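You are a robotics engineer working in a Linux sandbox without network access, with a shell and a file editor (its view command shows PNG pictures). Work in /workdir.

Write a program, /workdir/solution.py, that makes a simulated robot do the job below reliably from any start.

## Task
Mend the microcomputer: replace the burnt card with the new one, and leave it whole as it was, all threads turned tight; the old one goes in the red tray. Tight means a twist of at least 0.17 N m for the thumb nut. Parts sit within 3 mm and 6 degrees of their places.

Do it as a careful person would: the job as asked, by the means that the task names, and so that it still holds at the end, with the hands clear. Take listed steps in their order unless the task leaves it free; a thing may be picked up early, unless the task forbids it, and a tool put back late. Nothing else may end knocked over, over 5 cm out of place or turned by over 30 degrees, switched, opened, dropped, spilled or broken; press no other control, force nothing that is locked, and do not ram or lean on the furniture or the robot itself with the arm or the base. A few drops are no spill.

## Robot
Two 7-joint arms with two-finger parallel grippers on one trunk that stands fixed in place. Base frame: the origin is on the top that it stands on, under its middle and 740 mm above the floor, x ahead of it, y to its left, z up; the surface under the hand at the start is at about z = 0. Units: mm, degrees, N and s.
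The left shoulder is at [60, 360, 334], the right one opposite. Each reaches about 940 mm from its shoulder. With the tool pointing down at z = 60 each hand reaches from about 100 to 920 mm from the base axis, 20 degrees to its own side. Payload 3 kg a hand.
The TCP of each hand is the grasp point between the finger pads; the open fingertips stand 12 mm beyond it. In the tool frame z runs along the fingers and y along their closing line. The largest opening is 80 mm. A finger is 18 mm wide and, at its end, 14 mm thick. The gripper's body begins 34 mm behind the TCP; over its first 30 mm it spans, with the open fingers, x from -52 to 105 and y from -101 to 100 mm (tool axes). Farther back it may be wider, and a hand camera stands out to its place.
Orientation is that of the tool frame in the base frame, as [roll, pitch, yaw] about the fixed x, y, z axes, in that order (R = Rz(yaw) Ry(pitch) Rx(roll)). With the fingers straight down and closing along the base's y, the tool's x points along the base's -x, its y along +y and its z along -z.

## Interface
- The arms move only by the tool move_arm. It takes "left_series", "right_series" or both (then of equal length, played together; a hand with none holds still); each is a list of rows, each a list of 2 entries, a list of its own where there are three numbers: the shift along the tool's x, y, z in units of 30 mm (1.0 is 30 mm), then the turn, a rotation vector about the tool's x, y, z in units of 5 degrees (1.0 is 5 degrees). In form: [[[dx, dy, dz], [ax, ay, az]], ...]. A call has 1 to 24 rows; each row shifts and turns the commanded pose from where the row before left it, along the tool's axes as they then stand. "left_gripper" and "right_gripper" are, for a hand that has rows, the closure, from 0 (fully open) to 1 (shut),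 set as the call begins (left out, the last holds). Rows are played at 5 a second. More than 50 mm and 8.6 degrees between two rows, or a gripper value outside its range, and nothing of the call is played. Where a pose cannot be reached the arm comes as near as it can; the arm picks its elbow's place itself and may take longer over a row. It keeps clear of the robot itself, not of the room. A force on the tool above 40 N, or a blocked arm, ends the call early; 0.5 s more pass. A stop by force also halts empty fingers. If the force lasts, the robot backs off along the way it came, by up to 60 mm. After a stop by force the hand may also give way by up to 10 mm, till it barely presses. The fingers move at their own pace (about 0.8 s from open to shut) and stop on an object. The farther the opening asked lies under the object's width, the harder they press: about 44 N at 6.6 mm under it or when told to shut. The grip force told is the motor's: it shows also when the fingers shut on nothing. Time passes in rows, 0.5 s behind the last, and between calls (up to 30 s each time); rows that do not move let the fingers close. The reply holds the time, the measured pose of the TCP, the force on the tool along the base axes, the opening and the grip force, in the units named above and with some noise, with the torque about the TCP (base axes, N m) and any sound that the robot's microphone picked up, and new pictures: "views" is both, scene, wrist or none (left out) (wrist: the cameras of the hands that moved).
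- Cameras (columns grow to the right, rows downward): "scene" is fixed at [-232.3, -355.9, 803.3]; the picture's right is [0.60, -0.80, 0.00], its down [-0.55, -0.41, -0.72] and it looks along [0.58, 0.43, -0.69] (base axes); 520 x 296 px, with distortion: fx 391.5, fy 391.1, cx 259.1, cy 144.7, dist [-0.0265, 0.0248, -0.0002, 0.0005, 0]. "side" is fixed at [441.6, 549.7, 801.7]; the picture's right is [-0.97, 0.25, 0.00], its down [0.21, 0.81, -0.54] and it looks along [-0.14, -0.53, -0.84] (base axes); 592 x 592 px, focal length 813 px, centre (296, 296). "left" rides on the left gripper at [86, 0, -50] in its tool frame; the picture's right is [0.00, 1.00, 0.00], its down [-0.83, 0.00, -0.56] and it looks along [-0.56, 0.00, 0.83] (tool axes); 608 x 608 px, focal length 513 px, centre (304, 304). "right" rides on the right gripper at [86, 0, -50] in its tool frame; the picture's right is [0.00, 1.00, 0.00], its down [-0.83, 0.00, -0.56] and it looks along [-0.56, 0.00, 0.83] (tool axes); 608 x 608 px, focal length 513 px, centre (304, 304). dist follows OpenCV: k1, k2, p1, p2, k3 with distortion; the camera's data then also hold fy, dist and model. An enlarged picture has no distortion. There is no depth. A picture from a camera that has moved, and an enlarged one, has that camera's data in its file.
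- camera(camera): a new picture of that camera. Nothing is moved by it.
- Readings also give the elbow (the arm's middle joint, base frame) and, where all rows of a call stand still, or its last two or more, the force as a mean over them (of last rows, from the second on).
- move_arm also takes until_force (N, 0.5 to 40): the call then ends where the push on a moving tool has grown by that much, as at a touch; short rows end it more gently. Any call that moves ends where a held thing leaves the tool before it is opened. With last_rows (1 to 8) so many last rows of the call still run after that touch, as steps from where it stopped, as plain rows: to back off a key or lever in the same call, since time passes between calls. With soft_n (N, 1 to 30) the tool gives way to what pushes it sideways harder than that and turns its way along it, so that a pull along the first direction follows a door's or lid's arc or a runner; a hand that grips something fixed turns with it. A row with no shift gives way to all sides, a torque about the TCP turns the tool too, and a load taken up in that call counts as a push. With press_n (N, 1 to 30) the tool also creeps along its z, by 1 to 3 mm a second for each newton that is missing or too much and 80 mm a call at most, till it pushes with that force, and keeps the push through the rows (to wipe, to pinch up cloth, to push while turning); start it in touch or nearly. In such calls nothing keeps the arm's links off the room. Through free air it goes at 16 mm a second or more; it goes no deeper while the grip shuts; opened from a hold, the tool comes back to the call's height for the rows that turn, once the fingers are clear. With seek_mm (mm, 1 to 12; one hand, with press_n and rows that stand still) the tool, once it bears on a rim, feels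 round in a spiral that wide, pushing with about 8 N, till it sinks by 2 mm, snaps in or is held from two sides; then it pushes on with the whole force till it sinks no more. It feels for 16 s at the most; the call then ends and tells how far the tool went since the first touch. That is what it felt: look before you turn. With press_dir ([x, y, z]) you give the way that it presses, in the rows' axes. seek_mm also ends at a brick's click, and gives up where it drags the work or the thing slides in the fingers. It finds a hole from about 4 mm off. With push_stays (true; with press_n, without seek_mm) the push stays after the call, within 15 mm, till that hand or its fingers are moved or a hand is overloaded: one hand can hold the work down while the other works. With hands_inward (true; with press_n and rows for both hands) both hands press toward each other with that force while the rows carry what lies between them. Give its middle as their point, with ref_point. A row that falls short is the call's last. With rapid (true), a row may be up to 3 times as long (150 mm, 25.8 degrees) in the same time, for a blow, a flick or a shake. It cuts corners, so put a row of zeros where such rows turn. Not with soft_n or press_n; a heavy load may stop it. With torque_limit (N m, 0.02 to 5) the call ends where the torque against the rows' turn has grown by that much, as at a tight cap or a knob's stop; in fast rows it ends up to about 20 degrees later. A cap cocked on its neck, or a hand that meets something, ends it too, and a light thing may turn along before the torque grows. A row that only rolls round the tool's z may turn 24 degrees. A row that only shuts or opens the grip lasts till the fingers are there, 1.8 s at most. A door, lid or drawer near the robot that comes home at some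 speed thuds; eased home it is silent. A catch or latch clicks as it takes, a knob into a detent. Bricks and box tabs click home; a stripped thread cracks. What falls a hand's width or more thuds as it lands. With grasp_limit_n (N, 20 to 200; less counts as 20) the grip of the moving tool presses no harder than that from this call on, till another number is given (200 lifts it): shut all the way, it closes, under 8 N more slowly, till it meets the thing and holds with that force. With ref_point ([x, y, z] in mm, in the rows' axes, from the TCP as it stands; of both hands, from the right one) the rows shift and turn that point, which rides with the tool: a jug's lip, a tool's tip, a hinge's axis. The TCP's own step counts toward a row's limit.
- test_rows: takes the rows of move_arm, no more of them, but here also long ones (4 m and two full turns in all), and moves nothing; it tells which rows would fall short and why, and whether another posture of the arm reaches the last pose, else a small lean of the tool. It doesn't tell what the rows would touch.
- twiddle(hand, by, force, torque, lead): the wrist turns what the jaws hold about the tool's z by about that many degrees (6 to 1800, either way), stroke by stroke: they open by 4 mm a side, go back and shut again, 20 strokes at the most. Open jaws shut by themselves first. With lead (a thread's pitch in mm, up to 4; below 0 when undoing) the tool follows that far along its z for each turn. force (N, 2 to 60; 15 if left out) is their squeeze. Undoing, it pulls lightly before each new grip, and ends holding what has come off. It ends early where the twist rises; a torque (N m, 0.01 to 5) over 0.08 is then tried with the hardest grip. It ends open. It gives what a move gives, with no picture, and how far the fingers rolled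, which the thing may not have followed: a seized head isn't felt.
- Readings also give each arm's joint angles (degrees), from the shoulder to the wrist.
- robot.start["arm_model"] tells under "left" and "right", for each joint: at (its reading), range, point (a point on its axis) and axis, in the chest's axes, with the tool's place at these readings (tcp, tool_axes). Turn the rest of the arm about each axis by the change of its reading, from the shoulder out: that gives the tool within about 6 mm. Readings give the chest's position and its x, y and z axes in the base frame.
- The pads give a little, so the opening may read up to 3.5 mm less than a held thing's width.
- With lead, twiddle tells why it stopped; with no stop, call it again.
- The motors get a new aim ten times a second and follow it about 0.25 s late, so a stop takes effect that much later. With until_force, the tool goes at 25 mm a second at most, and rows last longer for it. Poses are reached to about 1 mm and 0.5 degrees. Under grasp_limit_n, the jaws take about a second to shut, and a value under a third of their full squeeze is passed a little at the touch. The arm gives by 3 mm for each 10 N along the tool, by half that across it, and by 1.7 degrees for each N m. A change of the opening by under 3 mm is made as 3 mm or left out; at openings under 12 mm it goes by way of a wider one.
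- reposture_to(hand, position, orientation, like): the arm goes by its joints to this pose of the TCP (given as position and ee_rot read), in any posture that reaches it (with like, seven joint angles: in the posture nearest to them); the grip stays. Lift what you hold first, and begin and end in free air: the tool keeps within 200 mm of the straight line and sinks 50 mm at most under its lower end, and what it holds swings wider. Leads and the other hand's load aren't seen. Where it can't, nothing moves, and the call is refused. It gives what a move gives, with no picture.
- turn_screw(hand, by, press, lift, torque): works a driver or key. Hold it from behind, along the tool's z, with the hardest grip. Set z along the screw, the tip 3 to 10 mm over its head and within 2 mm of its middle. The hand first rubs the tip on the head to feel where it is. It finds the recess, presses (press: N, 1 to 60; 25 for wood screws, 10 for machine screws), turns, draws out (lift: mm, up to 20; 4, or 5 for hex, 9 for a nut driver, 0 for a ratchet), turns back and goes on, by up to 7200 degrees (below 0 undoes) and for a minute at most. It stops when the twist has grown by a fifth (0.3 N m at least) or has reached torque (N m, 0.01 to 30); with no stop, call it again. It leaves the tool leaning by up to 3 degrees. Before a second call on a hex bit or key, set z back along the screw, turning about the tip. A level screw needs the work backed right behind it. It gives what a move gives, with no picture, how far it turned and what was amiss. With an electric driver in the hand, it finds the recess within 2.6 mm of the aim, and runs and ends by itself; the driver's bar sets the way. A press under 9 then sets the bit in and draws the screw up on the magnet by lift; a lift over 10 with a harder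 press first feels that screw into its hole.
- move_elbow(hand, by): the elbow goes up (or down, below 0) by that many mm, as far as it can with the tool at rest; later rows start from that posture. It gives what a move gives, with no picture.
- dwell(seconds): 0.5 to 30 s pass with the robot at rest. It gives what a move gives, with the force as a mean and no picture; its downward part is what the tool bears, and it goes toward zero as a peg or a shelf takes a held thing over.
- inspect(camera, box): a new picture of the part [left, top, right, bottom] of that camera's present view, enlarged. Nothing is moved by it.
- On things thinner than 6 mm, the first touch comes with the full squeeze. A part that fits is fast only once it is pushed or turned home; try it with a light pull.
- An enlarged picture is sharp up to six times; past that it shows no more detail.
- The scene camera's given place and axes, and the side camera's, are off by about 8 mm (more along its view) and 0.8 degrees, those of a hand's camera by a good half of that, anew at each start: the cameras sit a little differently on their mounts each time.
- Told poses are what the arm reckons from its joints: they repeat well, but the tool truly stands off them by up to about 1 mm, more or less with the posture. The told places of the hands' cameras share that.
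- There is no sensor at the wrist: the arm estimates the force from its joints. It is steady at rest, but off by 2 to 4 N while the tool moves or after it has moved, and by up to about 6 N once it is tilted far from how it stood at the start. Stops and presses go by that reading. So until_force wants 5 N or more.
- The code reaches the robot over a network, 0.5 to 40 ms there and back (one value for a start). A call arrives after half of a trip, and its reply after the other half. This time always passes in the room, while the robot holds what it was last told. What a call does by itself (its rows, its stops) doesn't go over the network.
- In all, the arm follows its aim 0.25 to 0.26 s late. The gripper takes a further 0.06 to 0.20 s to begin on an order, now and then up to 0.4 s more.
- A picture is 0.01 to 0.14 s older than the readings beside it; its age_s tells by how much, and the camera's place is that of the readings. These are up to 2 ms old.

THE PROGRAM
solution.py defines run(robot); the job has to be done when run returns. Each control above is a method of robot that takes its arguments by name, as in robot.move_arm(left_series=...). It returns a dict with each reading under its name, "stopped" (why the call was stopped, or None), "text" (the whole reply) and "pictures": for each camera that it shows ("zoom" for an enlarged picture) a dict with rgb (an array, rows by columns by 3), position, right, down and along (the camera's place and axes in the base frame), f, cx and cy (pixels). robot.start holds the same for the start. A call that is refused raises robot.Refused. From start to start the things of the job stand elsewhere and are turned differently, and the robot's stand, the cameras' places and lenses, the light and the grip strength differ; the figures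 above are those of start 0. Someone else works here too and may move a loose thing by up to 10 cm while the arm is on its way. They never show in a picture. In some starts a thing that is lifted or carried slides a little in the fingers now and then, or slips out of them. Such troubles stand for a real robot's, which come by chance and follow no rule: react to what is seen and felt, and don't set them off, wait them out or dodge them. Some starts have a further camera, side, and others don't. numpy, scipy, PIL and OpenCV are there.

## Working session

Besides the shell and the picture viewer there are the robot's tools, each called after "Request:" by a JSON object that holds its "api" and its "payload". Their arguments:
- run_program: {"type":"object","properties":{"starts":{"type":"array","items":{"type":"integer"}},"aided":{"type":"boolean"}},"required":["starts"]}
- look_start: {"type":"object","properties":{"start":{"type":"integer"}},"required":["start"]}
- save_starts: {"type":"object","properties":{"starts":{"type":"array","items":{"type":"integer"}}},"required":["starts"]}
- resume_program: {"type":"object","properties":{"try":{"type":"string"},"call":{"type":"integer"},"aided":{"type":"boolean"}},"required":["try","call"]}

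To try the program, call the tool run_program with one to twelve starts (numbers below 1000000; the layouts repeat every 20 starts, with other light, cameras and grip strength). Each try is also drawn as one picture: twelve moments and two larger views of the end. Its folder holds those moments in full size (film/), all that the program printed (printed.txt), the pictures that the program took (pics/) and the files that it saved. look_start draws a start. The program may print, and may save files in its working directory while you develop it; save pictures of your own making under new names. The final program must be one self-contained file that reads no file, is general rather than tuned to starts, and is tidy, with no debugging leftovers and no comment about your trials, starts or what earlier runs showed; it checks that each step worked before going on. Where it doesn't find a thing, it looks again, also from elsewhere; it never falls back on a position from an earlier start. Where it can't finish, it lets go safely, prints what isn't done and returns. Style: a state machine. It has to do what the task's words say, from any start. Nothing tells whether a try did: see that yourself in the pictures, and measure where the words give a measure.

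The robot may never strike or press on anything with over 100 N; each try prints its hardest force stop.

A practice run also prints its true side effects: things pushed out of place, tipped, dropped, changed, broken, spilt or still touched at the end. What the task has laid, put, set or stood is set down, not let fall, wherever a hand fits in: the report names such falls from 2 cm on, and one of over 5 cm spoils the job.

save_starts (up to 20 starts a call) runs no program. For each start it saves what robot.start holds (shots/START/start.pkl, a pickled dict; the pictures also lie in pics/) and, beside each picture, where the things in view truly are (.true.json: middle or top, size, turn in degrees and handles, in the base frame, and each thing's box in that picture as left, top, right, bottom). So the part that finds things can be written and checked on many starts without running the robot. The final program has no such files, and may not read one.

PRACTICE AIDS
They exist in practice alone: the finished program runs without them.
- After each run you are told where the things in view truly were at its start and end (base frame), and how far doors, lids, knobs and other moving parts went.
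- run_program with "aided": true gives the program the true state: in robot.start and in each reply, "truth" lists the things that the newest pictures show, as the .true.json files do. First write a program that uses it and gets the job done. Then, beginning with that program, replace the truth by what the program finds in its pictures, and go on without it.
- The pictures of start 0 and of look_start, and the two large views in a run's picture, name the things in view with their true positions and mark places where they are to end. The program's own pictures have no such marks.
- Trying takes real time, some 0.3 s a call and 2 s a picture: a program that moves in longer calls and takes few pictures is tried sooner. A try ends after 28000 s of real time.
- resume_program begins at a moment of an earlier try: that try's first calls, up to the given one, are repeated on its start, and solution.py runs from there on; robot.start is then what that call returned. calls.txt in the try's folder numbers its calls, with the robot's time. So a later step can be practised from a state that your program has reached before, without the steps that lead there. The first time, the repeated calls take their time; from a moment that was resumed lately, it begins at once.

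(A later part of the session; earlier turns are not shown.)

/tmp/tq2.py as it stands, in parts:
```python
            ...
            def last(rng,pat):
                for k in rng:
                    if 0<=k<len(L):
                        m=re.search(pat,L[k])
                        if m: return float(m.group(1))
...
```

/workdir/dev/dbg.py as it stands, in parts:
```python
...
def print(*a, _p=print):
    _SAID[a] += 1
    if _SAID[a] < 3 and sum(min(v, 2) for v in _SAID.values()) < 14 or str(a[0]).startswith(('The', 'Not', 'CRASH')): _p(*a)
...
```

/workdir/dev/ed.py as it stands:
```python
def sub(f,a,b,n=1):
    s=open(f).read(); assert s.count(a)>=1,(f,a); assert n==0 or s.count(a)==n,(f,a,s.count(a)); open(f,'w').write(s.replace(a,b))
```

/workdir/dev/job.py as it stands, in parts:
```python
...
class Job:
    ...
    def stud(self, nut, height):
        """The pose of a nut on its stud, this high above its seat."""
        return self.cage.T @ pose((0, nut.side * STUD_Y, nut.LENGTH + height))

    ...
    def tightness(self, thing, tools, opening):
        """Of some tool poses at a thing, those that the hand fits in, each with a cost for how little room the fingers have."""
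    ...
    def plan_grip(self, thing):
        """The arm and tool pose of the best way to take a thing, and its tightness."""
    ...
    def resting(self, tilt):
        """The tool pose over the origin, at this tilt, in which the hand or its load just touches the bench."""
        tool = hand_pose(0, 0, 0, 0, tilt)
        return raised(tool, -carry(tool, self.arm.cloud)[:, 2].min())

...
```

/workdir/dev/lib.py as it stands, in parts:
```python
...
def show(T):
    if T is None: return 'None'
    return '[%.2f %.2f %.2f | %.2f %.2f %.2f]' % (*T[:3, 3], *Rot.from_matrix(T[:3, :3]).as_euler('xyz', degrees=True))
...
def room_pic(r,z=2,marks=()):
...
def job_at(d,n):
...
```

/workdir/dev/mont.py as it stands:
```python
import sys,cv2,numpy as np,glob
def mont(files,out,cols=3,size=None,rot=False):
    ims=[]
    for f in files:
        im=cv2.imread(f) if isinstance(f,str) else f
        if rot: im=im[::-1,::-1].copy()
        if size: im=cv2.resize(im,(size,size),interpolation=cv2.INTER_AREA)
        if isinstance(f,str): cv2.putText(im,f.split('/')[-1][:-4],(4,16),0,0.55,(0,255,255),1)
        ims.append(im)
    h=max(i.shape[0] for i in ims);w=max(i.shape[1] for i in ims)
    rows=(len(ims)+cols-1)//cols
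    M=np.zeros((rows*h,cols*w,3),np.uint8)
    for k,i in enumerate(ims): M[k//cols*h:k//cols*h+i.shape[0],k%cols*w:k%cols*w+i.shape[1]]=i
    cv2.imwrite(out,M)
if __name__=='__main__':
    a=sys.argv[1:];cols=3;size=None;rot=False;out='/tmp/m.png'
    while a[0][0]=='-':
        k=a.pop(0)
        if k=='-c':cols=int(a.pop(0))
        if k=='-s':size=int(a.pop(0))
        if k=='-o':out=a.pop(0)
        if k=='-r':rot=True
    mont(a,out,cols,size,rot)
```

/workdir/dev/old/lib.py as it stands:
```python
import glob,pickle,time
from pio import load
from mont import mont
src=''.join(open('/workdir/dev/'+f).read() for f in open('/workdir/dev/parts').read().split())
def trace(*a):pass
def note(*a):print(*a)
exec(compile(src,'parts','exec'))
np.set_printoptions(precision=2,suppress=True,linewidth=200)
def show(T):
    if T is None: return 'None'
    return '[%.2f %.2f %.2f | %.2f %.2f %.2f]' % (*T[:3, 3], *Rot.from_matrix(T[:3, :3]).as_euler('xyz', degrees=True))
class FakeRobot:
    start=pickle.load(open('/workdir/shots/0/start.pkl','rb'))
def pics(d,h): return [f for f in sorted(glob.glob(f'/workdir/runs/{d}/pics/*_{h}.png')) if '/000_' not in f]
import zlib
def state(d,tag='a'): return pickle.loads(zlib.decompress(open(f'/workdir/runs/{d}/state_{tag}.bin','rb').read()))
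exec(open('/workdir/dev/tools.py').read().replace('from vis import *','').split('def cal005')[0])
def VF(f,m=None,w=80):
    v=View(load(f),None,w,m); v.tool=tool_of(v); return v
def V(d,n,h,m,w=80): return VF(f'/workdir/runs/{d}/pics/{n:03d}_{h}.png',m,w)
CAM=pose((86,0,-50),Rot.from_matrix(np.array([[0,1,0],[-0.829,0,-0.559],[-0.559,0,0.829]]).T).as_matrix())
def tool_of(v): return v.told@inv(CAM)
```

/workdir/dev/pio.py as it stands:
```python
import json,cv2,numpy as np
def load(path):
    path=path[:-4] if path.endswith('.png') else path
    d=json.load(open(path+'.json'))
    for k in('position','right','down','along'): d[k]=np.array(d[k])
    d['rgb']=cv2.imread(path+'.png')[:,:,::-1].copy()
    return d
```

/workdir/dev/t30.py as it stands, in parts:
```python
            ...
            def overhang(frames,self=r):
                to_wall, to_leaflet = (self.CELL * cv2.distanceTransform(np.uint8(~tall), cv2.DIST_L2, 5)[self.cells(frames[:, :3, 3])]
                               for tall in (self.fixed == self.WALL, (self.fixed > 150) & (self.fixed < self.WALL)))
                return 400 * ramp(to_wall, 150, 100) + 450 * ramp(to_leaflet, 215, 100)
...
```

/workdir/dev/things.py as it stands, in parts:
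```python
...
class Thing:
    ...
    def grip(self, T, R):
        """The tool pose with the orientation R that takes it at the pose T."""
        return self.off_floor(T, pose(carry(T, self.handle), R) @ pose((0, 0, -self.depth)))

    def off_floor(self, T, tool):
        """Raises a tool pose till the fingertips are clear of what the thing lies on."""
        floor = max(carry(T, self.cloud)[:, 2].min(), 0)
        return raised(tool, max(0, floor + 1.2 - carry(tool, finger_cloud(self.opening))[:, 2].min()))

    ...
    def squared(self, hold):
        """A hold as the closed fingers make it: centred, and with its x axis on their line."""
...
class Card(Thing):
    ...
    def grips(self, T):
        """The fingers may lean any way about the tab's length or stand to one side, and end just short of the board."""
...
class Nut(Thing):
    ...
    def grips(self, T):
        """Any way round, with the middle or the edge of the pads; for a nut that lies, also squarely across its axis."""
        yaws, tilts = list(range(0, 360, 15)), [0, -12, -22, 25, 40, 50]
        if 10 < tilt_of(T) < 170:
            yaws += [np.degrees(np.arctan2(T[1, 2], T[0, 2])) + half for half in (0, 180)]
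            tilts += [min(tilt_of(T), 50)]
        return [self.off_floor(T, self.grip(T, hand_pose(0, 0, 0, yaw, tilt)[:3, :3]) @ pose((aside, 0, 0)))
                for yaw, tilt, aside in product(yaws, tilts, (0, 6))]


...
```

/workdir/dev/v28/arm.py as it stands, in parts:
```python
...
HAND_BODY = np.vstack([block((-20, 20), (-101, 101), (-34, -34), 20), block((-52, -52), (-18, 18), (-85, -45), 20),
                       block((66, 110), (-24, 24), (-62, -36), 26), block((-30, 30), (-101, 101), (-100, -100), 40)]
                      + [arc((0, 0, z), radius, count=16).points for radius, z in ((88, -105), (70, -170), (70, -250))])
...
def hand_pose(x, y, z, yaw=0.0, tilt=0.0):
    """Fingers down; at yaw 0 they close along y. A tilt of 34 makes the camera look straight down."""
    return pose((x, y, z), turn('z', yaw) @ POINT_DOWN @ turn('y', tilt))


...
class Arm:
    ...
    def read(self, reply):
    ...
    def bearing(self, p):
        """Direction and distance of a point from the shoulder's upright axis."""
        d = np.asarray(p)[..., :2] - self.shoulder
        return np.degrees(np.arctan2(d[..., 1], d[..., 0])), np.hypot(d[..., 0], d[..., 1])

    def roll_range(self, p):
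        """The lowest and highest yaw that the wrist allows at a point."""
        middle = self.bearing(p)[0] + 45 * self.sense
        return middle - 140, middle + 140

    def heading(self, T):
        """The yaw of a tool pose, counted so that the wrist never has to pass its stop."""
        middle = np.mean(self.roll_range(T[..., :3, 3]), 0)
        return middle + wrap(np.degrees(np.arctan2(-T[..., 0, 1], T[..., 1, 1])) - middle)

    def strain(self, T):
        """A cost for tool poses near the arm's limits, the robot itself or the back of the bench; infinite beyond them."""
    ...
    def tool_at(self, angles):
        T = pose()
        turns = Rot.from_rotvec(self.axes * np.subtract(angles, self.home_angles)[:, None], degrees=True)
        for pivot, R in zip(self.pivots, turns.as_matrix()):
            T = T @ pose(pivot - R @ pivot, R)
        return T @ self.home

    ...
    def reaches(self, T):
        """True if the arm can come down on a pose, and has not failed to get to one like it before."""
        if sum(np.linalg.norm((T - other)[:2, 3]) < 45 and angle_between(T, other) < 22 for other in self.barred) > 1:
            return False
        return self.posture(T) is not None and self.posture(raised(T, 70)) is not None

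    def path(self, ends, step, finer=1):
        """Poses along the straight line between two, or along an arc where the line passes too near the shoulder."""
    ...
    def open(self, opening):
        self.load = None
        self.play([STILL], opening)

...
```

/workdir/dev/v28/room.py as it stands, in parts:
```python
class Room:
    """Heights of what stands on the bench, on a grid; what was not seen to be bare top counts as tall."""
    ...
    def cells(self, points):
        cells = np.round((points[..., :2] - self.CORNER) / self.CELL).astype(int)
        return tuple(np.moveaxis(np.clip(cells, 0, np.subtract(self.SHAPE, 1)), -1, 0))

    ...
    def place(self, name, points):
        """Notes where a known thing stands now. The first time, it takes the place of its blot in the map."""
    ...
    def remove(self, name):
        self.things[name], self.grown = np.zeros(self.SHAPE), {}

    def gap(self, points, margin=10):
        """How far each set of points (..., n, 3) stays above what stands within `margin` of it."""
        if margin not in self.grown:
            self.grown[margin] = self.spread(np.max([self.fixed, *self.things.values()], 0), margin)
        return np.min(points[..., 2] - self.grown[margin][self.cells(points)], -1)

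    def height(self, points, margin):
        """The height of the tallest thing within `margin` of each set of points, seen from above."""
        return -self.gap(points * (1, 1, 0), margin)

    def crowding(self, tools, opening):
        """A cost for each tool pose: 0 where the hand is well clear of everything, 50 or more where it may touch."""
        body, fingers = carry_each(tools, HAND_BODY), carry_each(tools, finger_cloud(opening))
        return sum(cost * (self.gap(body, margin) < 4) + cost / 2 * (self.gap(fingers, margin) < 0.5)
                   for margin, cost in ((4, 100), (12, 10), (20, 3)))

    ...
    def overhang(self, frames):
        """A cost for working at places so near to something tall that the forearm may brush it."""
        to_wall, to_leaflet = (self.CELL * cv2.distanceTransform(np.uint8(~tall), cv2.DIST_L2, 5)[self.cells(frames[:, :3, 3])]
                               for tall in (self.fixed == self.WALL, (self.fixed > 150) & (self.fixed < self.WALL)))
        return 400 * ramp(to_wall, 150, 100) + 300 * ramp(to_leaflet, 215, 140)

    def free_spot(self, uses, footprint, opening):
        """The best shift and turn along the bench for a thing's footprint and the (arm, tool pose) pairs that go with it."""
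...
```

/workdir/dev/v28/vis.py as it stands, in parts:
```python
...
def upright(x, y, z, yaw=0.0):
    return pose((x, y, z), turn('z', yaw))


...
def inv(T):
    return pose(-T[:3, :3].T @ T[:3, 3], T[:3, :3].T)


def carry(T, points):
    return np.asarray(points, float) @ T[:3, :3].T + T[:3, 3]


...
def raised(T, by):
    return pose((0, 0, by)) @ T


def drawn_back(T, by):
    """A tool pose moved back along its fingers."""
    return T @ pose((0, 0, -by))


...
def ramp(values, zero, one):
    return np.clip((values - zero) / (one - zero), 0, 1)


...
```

View /workdir/dev/v.png

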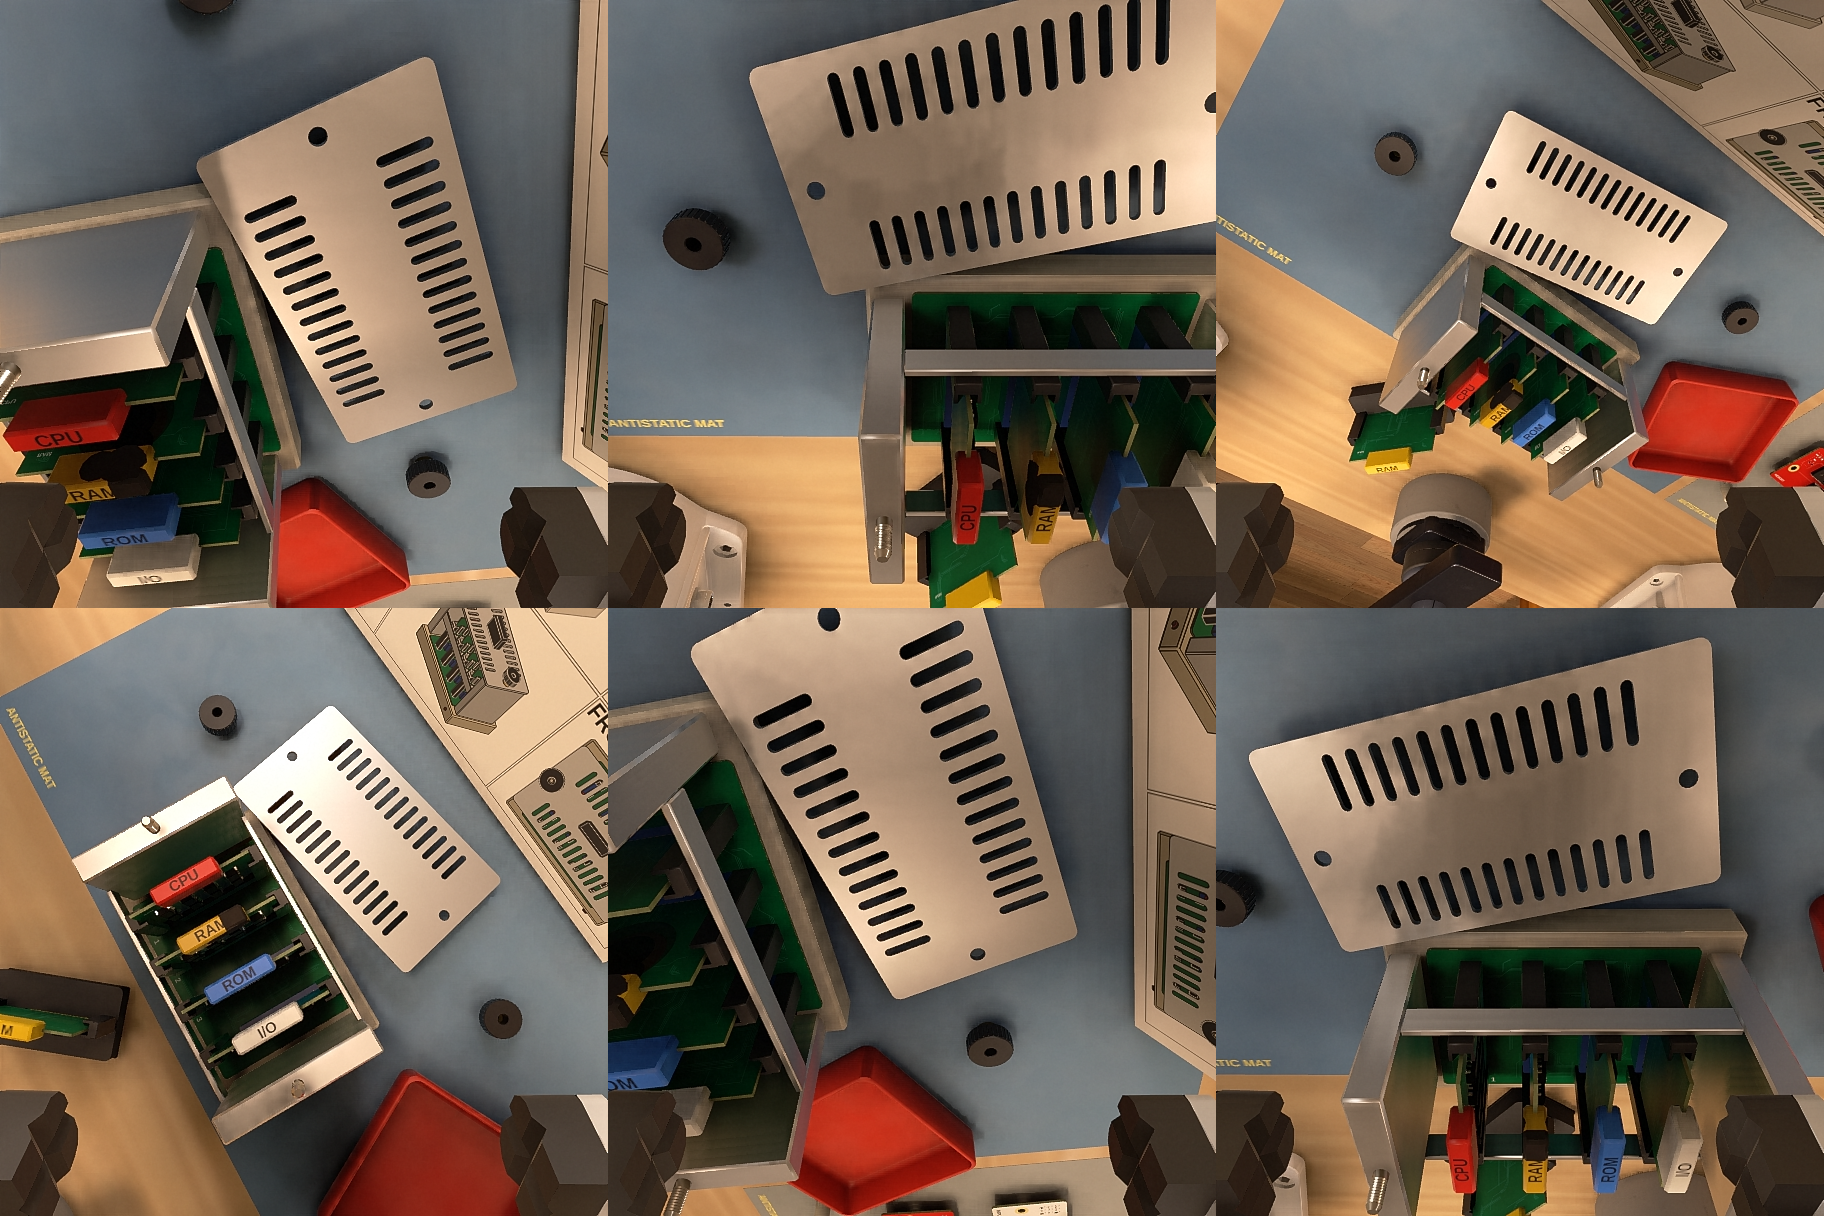

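```bash
cd /workdir/dev; ./py <<'EOF'
from ed import sub
sub('things.py', "[0, -12, -22, 25, 40, 50]", "[0, -12, -22, 10, 17, 25, 40, 50]")
sub('room.py', '''        """A cost for working at places so near to something tall that the forearm may brush it."""
        to_wall, to_leaflet = (self.CELL * cv2.distanceTransform(np.uint8(~tall), cv2.DIST_L2, 5)[self.cells(frames[:, :3, 3])]
                               for tall in (self.fixed == self.WALL, (self.fixed > 150) & (self.fixed < self.WALL)))
        return 400 * ramp(to_wall, 150, 100) + 300 * ramp(to_leaflet, 215, 140)''',
'''        """A cost for working at places so near to something tall that the hand or the forearm has little room."""
        to_wall, to_leaflet, to_cage = (
            self.CELL * cv2.distanceTransform(np.uint8(~tall), cv2.DIST_L2, 5)[self.cells(frames[:, :3, 3])]
            for tall in (self.fixed == self.WALL, (self.fixed > 150) & (self.fixed < self.WALL), self.things['cage'] > 0))
        return 400 * ramp(to_wall, 150, 100) + 300 * ramp(to_leaflet, 215, 140) + 250 * ramp(to_cage, 150, 40)''')
EOF
cat t30.py; ls ../runs/030_start144/state*; ./py <<'EOF'
from lib import *
job=job_at('030_start144',330)
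print(job.cage.last[:3,3], [ (n.name, None if n.T is None else n.T[:3,3]) for n in job.nuts])
nut=job.nuts[0]
job.room.remove('left nut')
for y in (-45,-20,0,20,60,100,140):
    row=[]
    for x in (170,185,194,200,205,210):
        nut.T=nut.last=upright(x,y,17)
        arm,T,tight=job.plan_grip(nut)
        row.append('%s%3.0f'%(arm.hand[0],tight) if arm else ' -- ')
    print(y,row)
EOF
```

```text
from lib import *
import os,sys
from concurrent.futures import ProcessPoolExecutor
def one(d):
    t=open(f'/workdir/runs/{d}/log.txt').read()
    m=re.search(r'leaflet \S+ \[(\S+) (\S+) \S+ \| \S+ \S+ (\S+)\]',t)
    foot=upright(float(m.group(1)),float(m.group(2)),0,float(m.group(3)))
    n=int(re.search(r'STATE put the lid aside call (\d+)',t).group(1))
    out=d[4:]+' leaflet %s'%show(foot)[:16]
    for mode in (0,1,2):
        job=job_at(d,n); r=job.room; arm=job.left; job.arm=arm
        if mode:
            x,y=r.xy[...,0],r.xy[...,1]
            r.fixed[(x>440)&(x<=630)&(y>600)&(y<750)&(r.fixed==r.WALL)]=0
        if mode==2:
            def overhang(frames,self=r):
                to_wall, to_leaflet = (self.CELL * cv2.distanceTransform(np.uint8(~tall), cv2.DIST_L2, 5)[self.cells(frames[:, :3, 3])]
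                               for tall in (self.fixed == self.WALL, (self.fixed > 150) & (self.fixed < self.WALL)))
                return 400 * ramp(to_wall, 150, 100) + 450 * ramp(to_leaflet, 215, 100)
            r.overhang=overhang
        lid=job.lid; arm.T=raised(job.cage.T@hand_pose(0,0,15,-90),30); arm.hold=inv(job.cage.T@hand_pose(0,0,14,-90))@job.cage.T; arm.load=lid; arm.width=14
        r.remove('lid'); tool=job.resting(0); again=hand_pose(0,0,18)
        spot=r.free_spot([(arm,raised(tool,4)),(arm,again)],carry(tool@arm.hold,lid.cloud),lid.opening)
        p=carry(inv(foot),spot[:3,3])
        out+='  | %4.0f %4.0f y%4.0f end %4.0f'%(*spot[:2,3],arm.heading(spot@tool),p[1]-210)
    return out
ds=[os.path.basename(d) for d in sorted(glob.glob('/workdir/runs/028_*'))]+['025_start%d'%k for k in (112,113,115,118,121,125,127,129)]+['023_start%d'%k for k in (102,103,104,106,108)]
for d in ds:
    try: print(one(d),flush=True)
    except Exception as e: print(d,repr(e))
../runs/030_start144/state_0000.bin
../runs/030_start144/state_0026.bin
../runs/030_start144/state_0074.bin
../runs/030_start144/state_0082.bin
../runs/030_start144/state_0152.bin
../runs/030_start144/state_0161.bin
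../runs/030_start144/state_0183.bin
../runs/030_start144/state_0197.bin
../runs/030_start144/state_0204.bin
../runs/030_start144/state_0209.bin
../runs/030_start144/state_0238.bin
../runs/030_start144/state_0245.bin
../runs/030_start144/state_0272.bin
../runs/030_start144/state_0277.bin
../runs/030_start144/state_0304.bin
../runs/030_start144/state_0308.bin
[279.68 -10.39 105.  ] [('right nut', array([194.22, -45.49,  16.3 ])), ('left nut', array([294.23, 164.73,  17.37]))]
-45 ['l 13', 'l 13', ' -- ', ' -- ', ' -- ', ' -- ']
-20 ['r 13', ' -- ', ' -- ', ' -- ', ' -- ', ' -- ']
0 [' -- ', ' -- ', ' -- ', ' -- ', ' -- ', ' -- ']
20 ['l 13', ' -- ', ' -- ', ' -- ', ' -- ', ' -- ']
60 ['l  3', ' -- ', 'l 20', ' -- ', ' -- ', ' -- ']
100 ['l 13', 'l 13', 'l 14', 'l 14', 'l 14', 'l 14']
140 ['r 84', 'r 76', 'l112', 'l 96', 'l 92', 'l100']
```

```bash
cd /workdir/dev; ./py <<'EOF'
from lib import *
job=job_at('030_start144',330)
nut=job.nuts[0]; r=job.room
r.remove('left nut'); r.remove('right nut')
nut.T=nut.last=upright(194.2,-45.5,17)
print(r.things.keys(), job.cage.closed)
for yaw in (150,165,180,195,210):
    for tilt in (0,10,17,25,40):
        T=nut.off_floor(nut.T,nut.grip(nut.T,hand_pose(0,0,0,yaw,tilt)[:3,:3]))
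        body=carry(T,HAND_BODY); g=np.array([r.gap(p[None],4) for p in body])
        bad=HAND_BODY[g<4]
        print(yaw,tilt,'crowd',r.crowding(T[None],36),r.crowding(drawn_back(T,25)[None],36),'strain',job.left.strain(T).round(1),job.right.strain(T).round(1),[tuple(b.round().astype(int).tolist()) for b in bad[:4]])
cv2.imwrite('v.png',room_pic(r,3,[(194,-45)]))
EOF
```

```text
dict_keys(['cage', 'lid', 'right nut', 'left nut', 'red tray', 'new card', 'stand', 'doubtful spot', 'burnt card']) True
150 0 crowd [119.5] [119.5] strain 1.6 4.1 [(-20, -101, -34), (0, -101, -34), (0, -83, -34), (20, -101, -34)]
150 10 crowd [169.5] [114.5] strain 5.6 2.7 [(0, -101, -34), (20, -101, -34), (20, -83, -34), (20, -64, -34)]
150 17 crowd [169.5] [114.5] strain 17.3 8.9 [(0, -101, -34), (20, -101, -34), (20, -83, -34), (20, -64, -34)]
150 25 crowd [169.5] [114.5] strain 31.5 18.1 [(0, -101, -34), (20, -101, -34), (20, -83, -34), (66, -24, -62)]
150 40 crowd [169.5] [113.] strain 40.9 20.6 [(20, -101, -34), (88, -24, -36), (-73, 49, -105), (-86, 17, -105)]
165 0 crowd [119.5] [119.5] strain 1.3 4.4 [(20, -101, -34), (20, -83, -34), (20, -64, -34), (66, -24, -62)]
165 10 crowd [119.5] [113.] strain 3.6 5.0 [(20, -101, -34), (66, -24, -62), (66, -24, -36), (66, 0, -62)]
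165 17 crowd [119.5] [113.] strain 15.4 14.0 [(20, -101, -34), (66, -24, -62), (66, -24, -36), (66, 0, -62)]
165 25 crowd [119.5] [113.] strain 28.9 24.3 [(66, -24, -62), (66, -24, -36), (66, 0, -36), (88, -24, -36)]
165 40 crowd [119.5] [113.] strain 32.6 22.5 [(88, -24, -36), (88, 0, -36), (-86, 17, -105), (-86, -17, -105)]
180 0 crowd [114.5] [114.5] strain 1.1 4.6 [(66, -24, -62), (66, -24, -36), (66, 0, -62), (66, 0, -36)]
180 10 crowd [114.5] [113.] strain 1.4 7.4 [(66, -24, -62), (66, -24, -36), (66, 0, -62), (66, 0, -36)]
180 17 crowd [114.5] [113.] strain 10.7 17.4 [(66, -24, -62), (66, -24, -36), (66, 0, -62), (66, 0, -36)]
180 25 crowd [114.5] [113.] strain 22.0 29.9 [(66, -24, -36), (66, 0, -36), (66, 24, -36), (88, -24, -36)]
180 40 crowd [114.5] [113.] strain 24.4 32.5 [(88, -24, -36), (88, 0, -36), (88, 24, -36), (-86, -17, -105)]
195 0 crowd [114.5] [114.5] strain 0.8 4.9 [(66, -24, -62), (66, -24, -36), (66, 0, -62), (66, 0, -36)]
195 10 crowd [114.5] [113.] strain 0.8 10.6 [(66, -24, -62), (66, -24, -36), (66, 0, -62), (66, 0, -36)]
195 17 crowd [114.5] [113.] strain 5.8 21.3 [(66, -24, -36), (66, 0, -62), (66, 0, -36), (66, 24, -62)]
195 25 crowd [114.5] [113.] strain 13.8 34.8 [(66, 0, -36), (66, 24, -62), (66, 24, -36), (88, -24, -36)]
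195 40 crowd [114.5] [113.] strain 20.8 inf [(88, 0, -36), (88, 24, -36), (-73, -49, -105), (-58, -39, -170)]
210 0 crowd [114.5] [114.5] strain 0.6 5.1 [(20, 46, -34), (20, 64, -34), (66, -24, -62), (66, -24, -36)]
210 10 crowd [119.5] [114.5] strain 0.6 14.1 [(20, 64, -34), (66, -24, -36), (66, 0, -62), (66, 0, -36)]
210 17 crowd [119.5] [113.] strain 0.6 22.6 [(66, 0, -62), (66, 0, -36), (66, 24, -62), (66, 24, -36)]
210 25 crowd [119.5] [113.] strain 5.6 inf [(66, 0, -36), (66, 24, -62), (66, 24, -36), (88, -24, -36)]
210 40 crowd [119.5] [113.] strain 14.6 inf [(-30, -101, -100)]
```

View /workdir/dev/v.png

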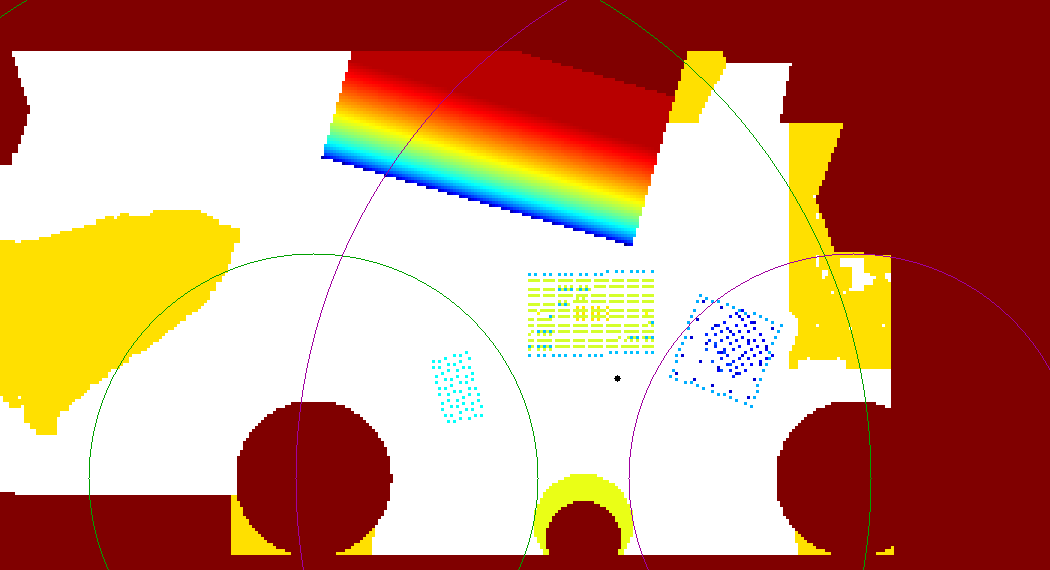

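```bash
cd /workdir/dev; ./py <<'EOF'
from lib import *
job=job_at('030_start144',330)
nut=job.nuts[0]; r=job.room
r.remove('left nut'); r.remove('right nut')
nut.T=nut.last=upright(194.2,-45.5,17)
for yaw in (-30,-15,0,15,30):
    for tilt in (0,-8,-12,-17,-22):
        T=nut.off_floor(nut.T,nut.grip(nut.T,hand_pose(0,0,0,yaw,tilt)[:3,:3]))
        bad=[]
        for TT in (T,drawn_back(T,25)):
            body=carry(TT,HAND_BODY); g=np.array([r.gap(p[None],4) for p in body])
            bad+=[(tuple(b.round().astype(int).tolist()),tuple(w.round().astype(int).tolist())) for b,w in zip(HAND_BODY[g<4][:2],body[g<4])]
        print(yaw,tilt,'crowd',r.crowding(T[None],36),r.crowding(drawn_back(T,25)[None],36),'strain',job.left.strain(T).round(1),job.right.strain(T).round(1),bad[:3])
EOF
```

```text
-30 0 crowd [119.5] [119.5] strain 1.4 14.8 [((-20, 46, -34), (234, -16, 52)), ((-20, 64, -34), (244, 0, 52)), ((-20, 46, -34), (234, -16, 77))]
-30 -8 crowd [169.5] [114.5] strain 4.3 13.8 [((-20, 64, -34), (239, 3, 54)), ((-20, 83, -34), (248, 19, 54)), ((-20, 64, -34), (236, 5, 79))]
-30 -12 crowd [169.5] [114.5] strain 7.7 14.1 [((-20, 64, -34), (236, 5, 55)), ((-20, 83, -34), (245, 20, 55)), ((-20, 64, -34), (232, 7, 80))]
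-30 -17 crowd [169.5] [114.5] strain 17.2 19.7 [((-20, 64, -34), (233, 6, 56)), ((-20, 83, -34), (242, 22, 56)), ((-20, 83, -34), (236, 26, 80))]
-30 -22 crowd [169.5] [114.5] strain 26.2 25.4 [((-20, 83, -34), (239, 24, 57)), ((0, 101, -34), (232, 49, 49)), ((-20, 83, -34), (230, 29, 80))]
-15 0 crowd [119.5] [119.5] strain 1.7 9.6 [((-20, 64, -34), (230, 11, 52)), ((-20, 83, -34), (235, 29, 52)), ((-20, 64, -34), (230, 11, 77))]
-15 -8 crowd [119.5] [113.] strain 3.2 10.2 [((-20, 101, -34), (234, 48, 54)), ((-52, 0, -65), (234, -56, 90)), ((-20, 101, -34), (231, 49, 79))]
-15 -12 crowd [119.5] [113.] strain 6.7 12.2 [((-20, 101, -34), (231, 49, 55)), ((-52, 0, -45), (233, -56, 73)), ((-20, 101, -34), (226, 50, 80))]
-15 -17 crowd [119.5] [113.] strain 15.8 19.3 [((-20, 101, -34), (228, 50, 56)), ((-52, 18, -45), (232, -37, 76)), ((110, 0, -62), (66, -11, 69))]
-15 -22 crowd [19.5] [113.] strain 24.5 26.0 [((110, -24, -62), (56, -33, 57)), ((110, 0, -62), (62, -10, 57))]
0 0 crowd [114.5] [114.5] strain 2.5 5.3 [((-52, -18, -85), (246, -64, 103)), ((-52, -18, -65), (246, -64, 83)), ((-52, -18, -45), (246, -64, 88))]
0 -8 crowd [114.5] [113.] strain 2.5 7.6 [((-52, -18, -65), (236, -64, 90)), ((-52, -18, -45), (239, -64, 70)), ((-52, -18, -45), (235, -64, 94))]
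0 -12 crowd [114.5] [13.] strain 4.6 9.9 [((-52, -18, -65), (230, -64, 92)), ((-52, -18, -45), (234, -64, 73))]
0 -17 crowd [14.5] [113.] strain 12.3 18.2 [((110, 24, -62), (62, -22, 69))]
0 -22 crowd [14.5] [113.] strain 19.5 26.2 [((110, 24, -62), (57, -22, 57))]
15 0 crowd [114.5] [114.5] strain 7.8 5.1 [((-52, -18, -85), (249, -49, 103)), ((-52, -18, -65), (249, -49, 83)), ((-52, -18, -45), (249, -49, 88))]
15 -8 crowd [114.5] [113.] strain 7.8 9.0 [((-52, -18, -65), (239, -52, 90)), ((-52, -18, -45), (242, -51, 70)), ((-52, -18, -45), (238, -52, 94))]
15 -12 crowd [114.5] [113.] strain 7.8 12.5 [((-52, -18, -65), (234, -54, 92)), ((-52, -18, -45), (238, -52, 73)), ((-52, -18, -45), (233, -54, 97))]
15 -17 crowd [114.5] [13.] strain 12.8 21.6 [((-52, -18, -45), (232, -54, 76))]
15 -22 crowd [14.5] [13.] strain 18.1 30.3 []
30 0 crowd [114.5] [114.5] strain inf 4.8 [((-20, -64, -34), (244, -91, 52)), ((-20, -46, -34), (234, -75, 52)), ((-20, -64, -34), (244, -91, 77))]
30 -8 crowd [119.5] [114.5] strain inf 11.4 [((-52, -18, -65), (239, -40, 90)), ((-52, -18, -45), (242, -39, 70)), ((-20, -64, -34), (236, -96, 79))]
30 -12 crowd [119.5] [114.5] strain inf 16.3 [((-20, -64, -34), (236, -96, 55)), ((-52, -18, -65), (234, -43, 92)), ((-52, -18, -45), (234, -44, 97))]
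30 -17 crowd [119.5] [13.] strain inf 22.4 [((-52, -18, -45), (233, -44, 76))]
30 -22 crowd [19.5] [3.] strain inf 31.3 []
```

```bash
cd /workdir/dev; ./py <<'EOF'
from lib import *
job=job_at('030_start144',330)
nut=job.nuts[0]; r=job.room
r.remove('left nut')
nut.T=nut.last=upright(194.2,-45.5,17)
print(len(job.left.barred),len(job.right.barred))
for tight,T in job.tightness(nut,nut.grips(nut.T),36):
    print(round(tight),show(T),[(a.strain(T).round(1),a.reaches(T),a.reaches(drawn_back(T,45)), a.strain(drawn_back(T,45)).round(1), a.strain(raised(T,70)).round(1)) for a in (job.left,job.right)])
EOF
```

```text
0 0
14 [192.03 -46.08 17.56 | -180.00 22.00 -165.00] [(np.float64(18.1), False, False, np.float64(23.4), np.float64(18.1)), (np.float64(30.3), False, False, np.float64(33.0), np.float64(24.6))]
20 [192.25 -46.62 17.56 | 180.00 22.00 -150.00] [(np.float64(inf), False, False, np.float64(inf), np.float64(inf)), (np.float64(31.3), False, False, np.float64(inf), np.float64(25.6))]
10 [187.44 -49.41 16.90 | 180.00 22.00 -150.00] [(np.float64(inf), False, False, np.float64(inf), np.float64(inf)), (np.float64(inf), False, False, np.float64(inf), np.float64(inf))]
```

```bash
cd /workdir/dev; ./py <<'EOF'
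from lib import *
job=job_at('030_start144',330)
nut=job.nuts[0]
print(job.left.limits, job.right.limits)
import inspect
def posture(self,T):
    def errors(angles):
        miss = inv(T) @ self.tool_at(angles)
        return np.r_[miss[:3, 3], 3 * Rot.from_matrix(miss[:3, :3]).as_rotvec(degrees=True), 0.03 * angles[2]]
    direction = self.bearing(carry(T, (0, 0, -207)))[0]
    start = np.array([self.sense * direction, 0, 0, 130, 0, 50, self.sense * (direction - self.heading(T))])
    low, high = self.limits.copy()
    low[[2, 4, 5]], high[[2, 4]] = (-25, -75, -28), (25, 75)
    found = least_squares(errors, np.clip(start, low + 1, high - 1), bounds=(low, high), x_scale=30, max_nfev=30)
    return found.x.round(0), np.abs(found.fun[:6]).max().round(2)
nut.T=nut.last=upright(194.2,-45.5,17)
for yaw in (0,8,15,30):
  for tilt in (-12,-17,-22):
    T=nut.off_floor(nut.T,nut.grip(nut.T,hand_pose(0,0,0,yaw,tilt)[:3,:3]))
    print(yaw,tilt,posture(job.left,T),posture(job.right,T))
EOF
```

```text
[[-164.  -99. -164.    6. -164.  -33. -209.]
 [ 164.   99.  164.  174.  164.  179.  119.]] [[-164.  -99. -164.    6. -164.  -33. -209.]
 [ 164.   99.  164.  174.  164.  179.  119.]]
0 -12 (array([ 77.,  24.,  -9., 146., -50.,  10., 119.]), np.float64(0.01)) (array([ 87.,  20., -25., 158., -56.,   2., 119.]), np.float64(6.2))
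0 -17 (array([ 97.,  26., -25., 147., -45.,   8., 119.]), np.float64(1.03)) (array([ 89.,  19., -25., 158., -54.,   6., 119.]), np.float64(13.74))
0 -22 (array([ 99.,  26., -25., 145., -44.,  12., 119.]), np.float64(8.83)) (array([ 92.,  18., -25., 157., -53.,  11., 119.]), np.float64(21.32))
8 -12 (array([ 83.,  24., -12., 146., -40.,  11., 119.]), np.float64(0.01)) (array([ 85.,  20., -25., 157., -65.,   1., 119.]), np.float64(6.53))
8 -17 (array([ 99.,  26., -25., 147., -36.,  10., 119.]), np.float64(1.19)) (array([ 88.,  19., -25., 157., -63.,   5., 119.]), np.float64(14.19))
8 -22 (array([100.,  26., -25., 145., -35.,  15., 119.]), np.float64(8.97)) (array([ 90.,  18., -25., 157., -62.,   9., 119.]), np.float64(21.95))
15 -12 (array([ 87.,  24., -15., 147., -31.,  12., 119.]), np.float64(0.01)) (array([ 84.,  20., -25., 156., -73.,  -0., 119.]), np.float64(6.86))
15 -17 (array([100.,  26., -25., 146., -27.,  13., 119.]), np.float64(1.74)) (array([ 87.,  19., -25., 156., -72.,   4., 119.]), np.float64(14.69))
15 -22 (array([101.,  26., -25., 144., -27.,  17., 119.]), np.float64(9.58)) (array([ 89.,  18., -25., 156., -70.,   8., 119.]), np.float64(22.64))
30 -12 (array([ 96.,  25., -20., 146., -12.,  14., 119.]), np.float64(0.01)) (array([ 83.,  21., -25., 156., -75.,  -3., 105.]), np.float64(11.85))
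30 -17 (array([102.,  26., -25., 144., -11.,  18., 119.]), np.float64(4.84)) (array([ 85.,  20., -25., 156., -75.,   1., 107.]), np.float64(21.2))
30 -22 (array([103.,  27., -25., 142., -12.,  22., 119.]), np.float64(12.84)) (array([ 87.,  19., -25., 156., -75.,   5., 110.]), np.float64(29.3))
```

```bash
cd /workdir/dev; cat > t31.py <<'EOF'
from lib import *
import os
ds=[os.path.basename(d) for d in sorted(glob.glob('/workdir/runs/028_*'))+sorted(glob.glob('/workdir/runs/030_*'))][:22]
ims=[]
for d in ds:
    t=open(f'/workdir/runs/{d}/log.txt').read()
    n=int(re.search(r'STATE put the right nut aside call (\d+)',t).group(1))
    job=job_at(d,n); r=job.room; out=d[4:]+' cage %3.0f %4.0f'%tuple(job.cage.last[:2,3]); marks=[]
    cagemap=4*cv2.distanceTransform(np.uint8(~(r.things['cage']>0)),cv2.DIST_L2,5)
    for thing,arm in ((job.nuts[0],job.left),(job.nuts[1],job.right),(job.lid,job.left)):
        job.arm=arm
        if thing is job.lid:
            arm.T=raised(job.cage.T@hand_pose(0,0,15,-90),30); arm.hold=inv(job.cage.T@hand_pose(0,0,14,-90))@job.cage.T; arm.width=14
        else:
            N=job.stud(thing,16); arm.T=thing.grip(N,hand_pose(0,0,0,arm.roll_range(N[:3,3])[1])[:3,:3]); arm.hold=thing.squared(inv(arm.T)@N); arm.width=23.5
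        arm.load=thing; r.remove(thing.name); tool=job.resting(0); again=hand_pose(0,0,18)
        spot=r.free_spot([(arm,raised(tool,4)),(arm,again)],carry(tool@arm.hold,thing.cloud),thing.opening)
        r.place(thing.name,carry(spot@tool@arm.hold,thing.cloud)); marks.append(spot[:3,3])
        out+='  | %4.0f %4.0f y%4.0f cage %3.0f oh %3.0f'%(*spot[:2,3],arm.heading(spot@tool),cagemap[r.cells(spot[:3,3])],r.overhang(spot[None])[0])
    print(out,flush=True); ims.append(room_pic(r,1,marks))
while len(ims)%4: ims.append(ims[0]*0)
cv2.imwrite('v.png',np.vstack([np.hstack(ims[k:k+4]) for k in range(0,len(ims),4)]))
EOF
time ./py < t31.py
```

```text
start130 cage 281   90  |  324  -76 y-120 cage  84 oh 252  |  308  260 y 225 cage  89 oh 267  |  372  436 y -45 cage 271 oh 220
start131 cage 280  -10  |  148 -108 y   0 cage  83 oh 152  |  308  228 y 225 cage 157 oh   0  |  388  324 y -45 cage 263 oh   6
start132 cage 230   39  |  132 -124 y -75 cage  90 oh 178  |  324  292 y 210 cage 180 oh   0  |  452  436 y -90 cage 353 oh   0
start133 cage 279   39  |  196 -124 y -75 cage  86 oh 147  |  132  116 y 210 cage  93 oh 191  |  116 -124 y -90 cage 134 oh 160
start134 cage 230  -10  |  452  372 y  30 cage 340 oh   0  |  260  180 y 225 cage 109 oh  96  |  356  324 y -75 cage 266 oh  29
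start135 cage 179   -9  |  468  420 y  15 cage 420 oh   0  |  308  292 y 150 cage 235 oh 300  |  436  516 y-135 cage 484 oh   0
start136 cage 280   91  |  180  -60 y -75 cage  81 oh 157  |  324  276 y 225 cage 104 oh 105  |  404  388 y -75 cage 229 oh   0
start137 cage 230   40  |  148 -108 y -75 cage  74 oh 174  |  324  292 y 225 cage 176 oh   0  |  484  484 y -90 cage 408 oh  32
start138 cage 229   90  |  356  -28 y  15 cage  79 oh 429  |  292  244 y 225 cage  74 oh 266  |  436  500 y -90 cage 358 oh 300
start139 cage 229   89  |  436  500 y   0 cage 358 oh   0  |  308  356 y 225 cage 189 oh  19  |  372  436 y -45 cage 281 oh  86
start140 cage 281  -10  |  148 -108 y   0 cage  83 oh 152  |  292  244 y 225 cage 173 oh   0  |  356  308 y -75 cage 240 oh 160
start141 cage 180   41  |  244 -124 y-105 cage  86 oh 196  |  244  196 y 225 cage  74 oh 402  |  436  500 y -90 cage 423 oh 300
start142 cage 280   90  |  356  -60 y-105 cage  73 oh 176  |  340  276 y 225 cage 105 oh 103  |  436  356 y -75 cage 207 oh   0
start143 cage 231  -10  |  340 -140 y   0 cage  74 oh 174  |  308  212 y 225 cage 145 oh  12  |  468  436 y -90 cage 401 oh   0
start144 cage 280  -10  |  148 -108 y   0 cage  83 oh 152  |  308  228 y 225 cage 157 oh   0  |  356  324 y -60 cage 257 oh  74
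start145 cage 230  -10  |  340 -140 y   0 cage  74 oh 285  |  292  228 y 225 cage 158 oh   0  |  468  420 y -90 cage 388 oh   0
start146 cage 279  -10  |  404  196 y  30 cage 142 oh  18  |  308  228 y 225 cage 157 oh   0  |  452  308 y -45 cage 260 oh   0
start147 cage 279   91  |  388  -44 y  -0 cage  76 oh 168  |  324  276 y 225 cage 104 oh 105  |  404  356 y -60 cage 198 oh   0
start148 cage 230  -60  |  292  148 y   0 cage 130 oh  47  |  308  228 y 225 cage 213 oh   0  |  468  372 y -90 cage 391 oh   3
start149 cage 180   41  |  452  436 y  15 cage 379 oh   0  |  308  292 y 180 cage 182 oh 300  |  436  580 y -90 cage 495 oh   0
start150 cage 280   91  |  308  -60 y-225 cage  69 oh 229  |  308  260 y 225 cage  89 oh 263  |  340  452 y -60 cage 282 oh  89
start151 cage 280   -9  |  148 -108 y  -0 cage  79 oh 161  |  308  228 y 225 cage 157 oh   0  |  388  324 y -45 cage 262 oh  16
real	0m12.426s
user	0m12.171s
sys	0m0.439s
```

View /workdir/dev/v.png

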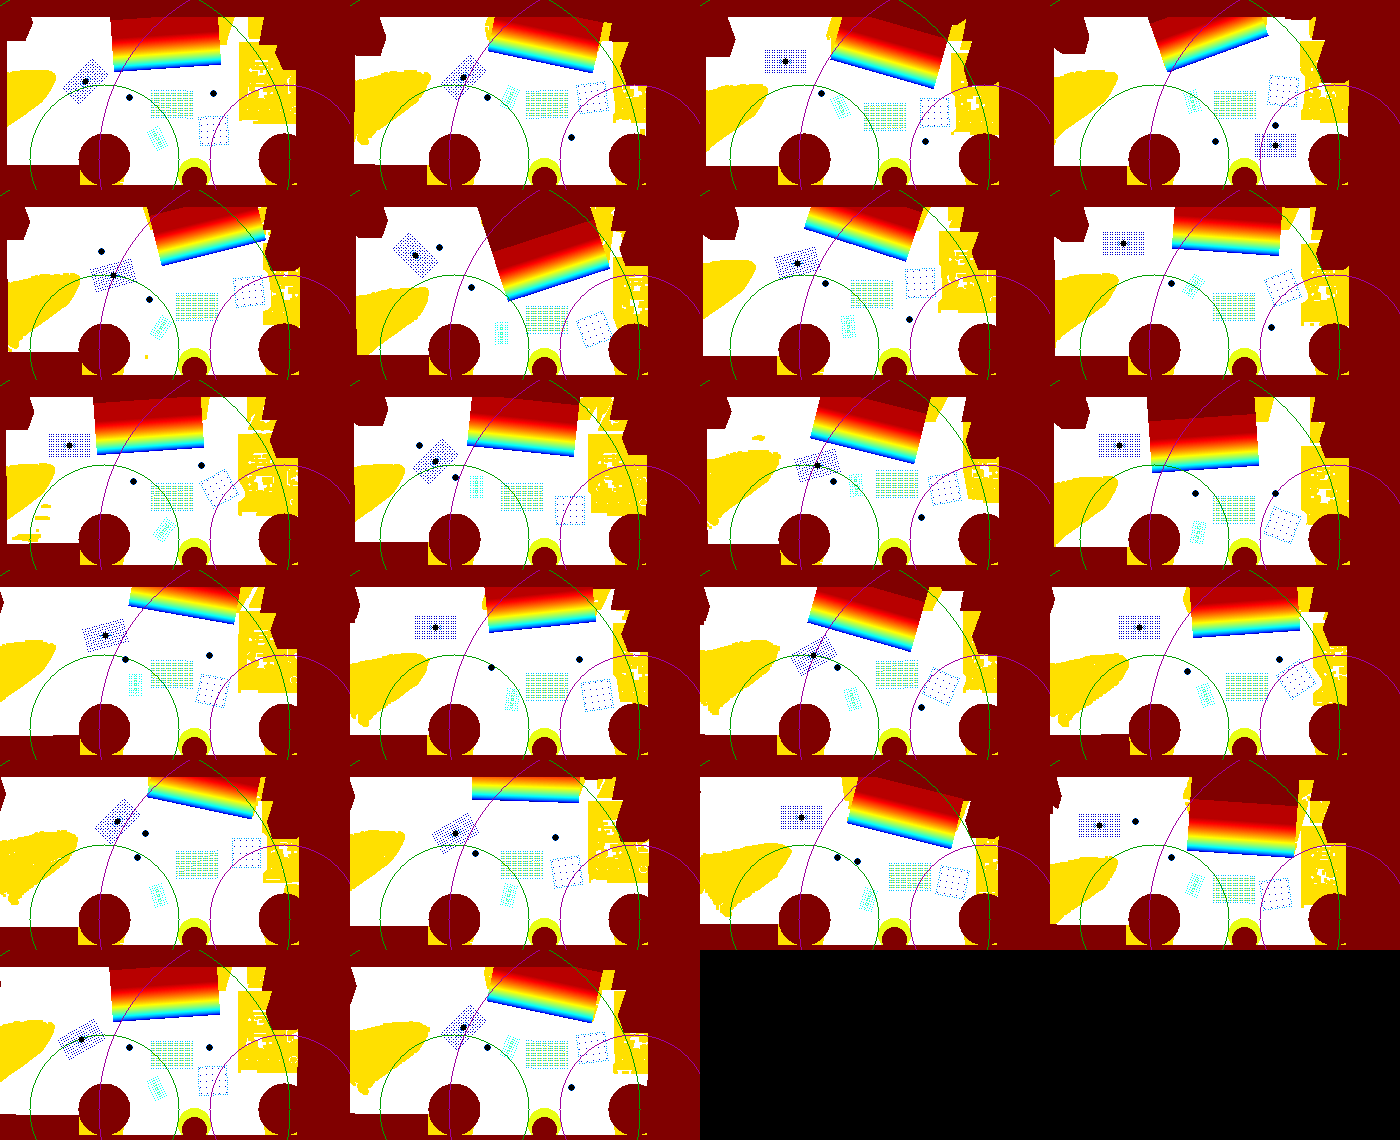

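```bash
cd /workdir/dev; nproc; free -g | head -2; cat py; cat > t32.py <<'EOF'
from lib import *
import os,sys,multiprocessing as mp
cv2.setNumThreads(1)
ds=[os.path.basename(d) for d in sorted(glob.glob('/workdir/runs/030_*'))][:8]
def one(d):
    t=open(f'/workdir/runs/{d}/log.txt').read()
    n=int(re.search(r'STATE put the right nut aside call (\d+)',t).group(1))
    job=job_at(d,n); r=job.room; nut=job.nuts[0]; job.arm.load=None; r.remove(nut.name)
    r.remove('left nut'); r.remove('lid')
    im=room_pic(r,2); res={}
    for x in range(80,540,16):
        for y in range(-200,420,16):
            r.remove(nut.name)
            if r.height(np.array([[x,y,0.]]),16)>20: continue
            nut.T=nut.last=upright(x,y,17)
            arm,T,tight=job.plan_grip(nut)
            res[x,y]=tight
            p=(int((Room.SHAPE[1]-1-(y-Room.CORNER[1])/4+.5)*2),int((Room.SHAPE[0]-1-(x-Room.CORNER[0])/4+.5)*2))
            cv2.circle(im,p,3 if tight>=55 else 1,(0,0,0) if arm is None else (255,0,255) if tight>=55 else (0,160,0),-1)
    pickle.dump(res,open(f'/tmp/dead_{d}.pkl','wb'))
    return im[20:,130:-130]
with mp.get_context('fork').Pool(4) as p: ims=p.map(one,ds)
cv2.imwrite('v.png',np.vstack([np.hstack(ims[k:k+4]) for k in range(0,len(ims),4)]))
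EOF
time ./py < t32.py
```

```text
2
               total        used        free      shared  buff/cache   available
Mem:               3           0           3           0           0           3
#!/bin/bash
cd /workdir/dev; rm -f /tmp/m.png; { echo 'from lib import *'; cat; } > /workdir/dev/_t.py; python _t.py "$@"
real	5m36.921s
user	10m43.802s
sys	0m16.623s
```

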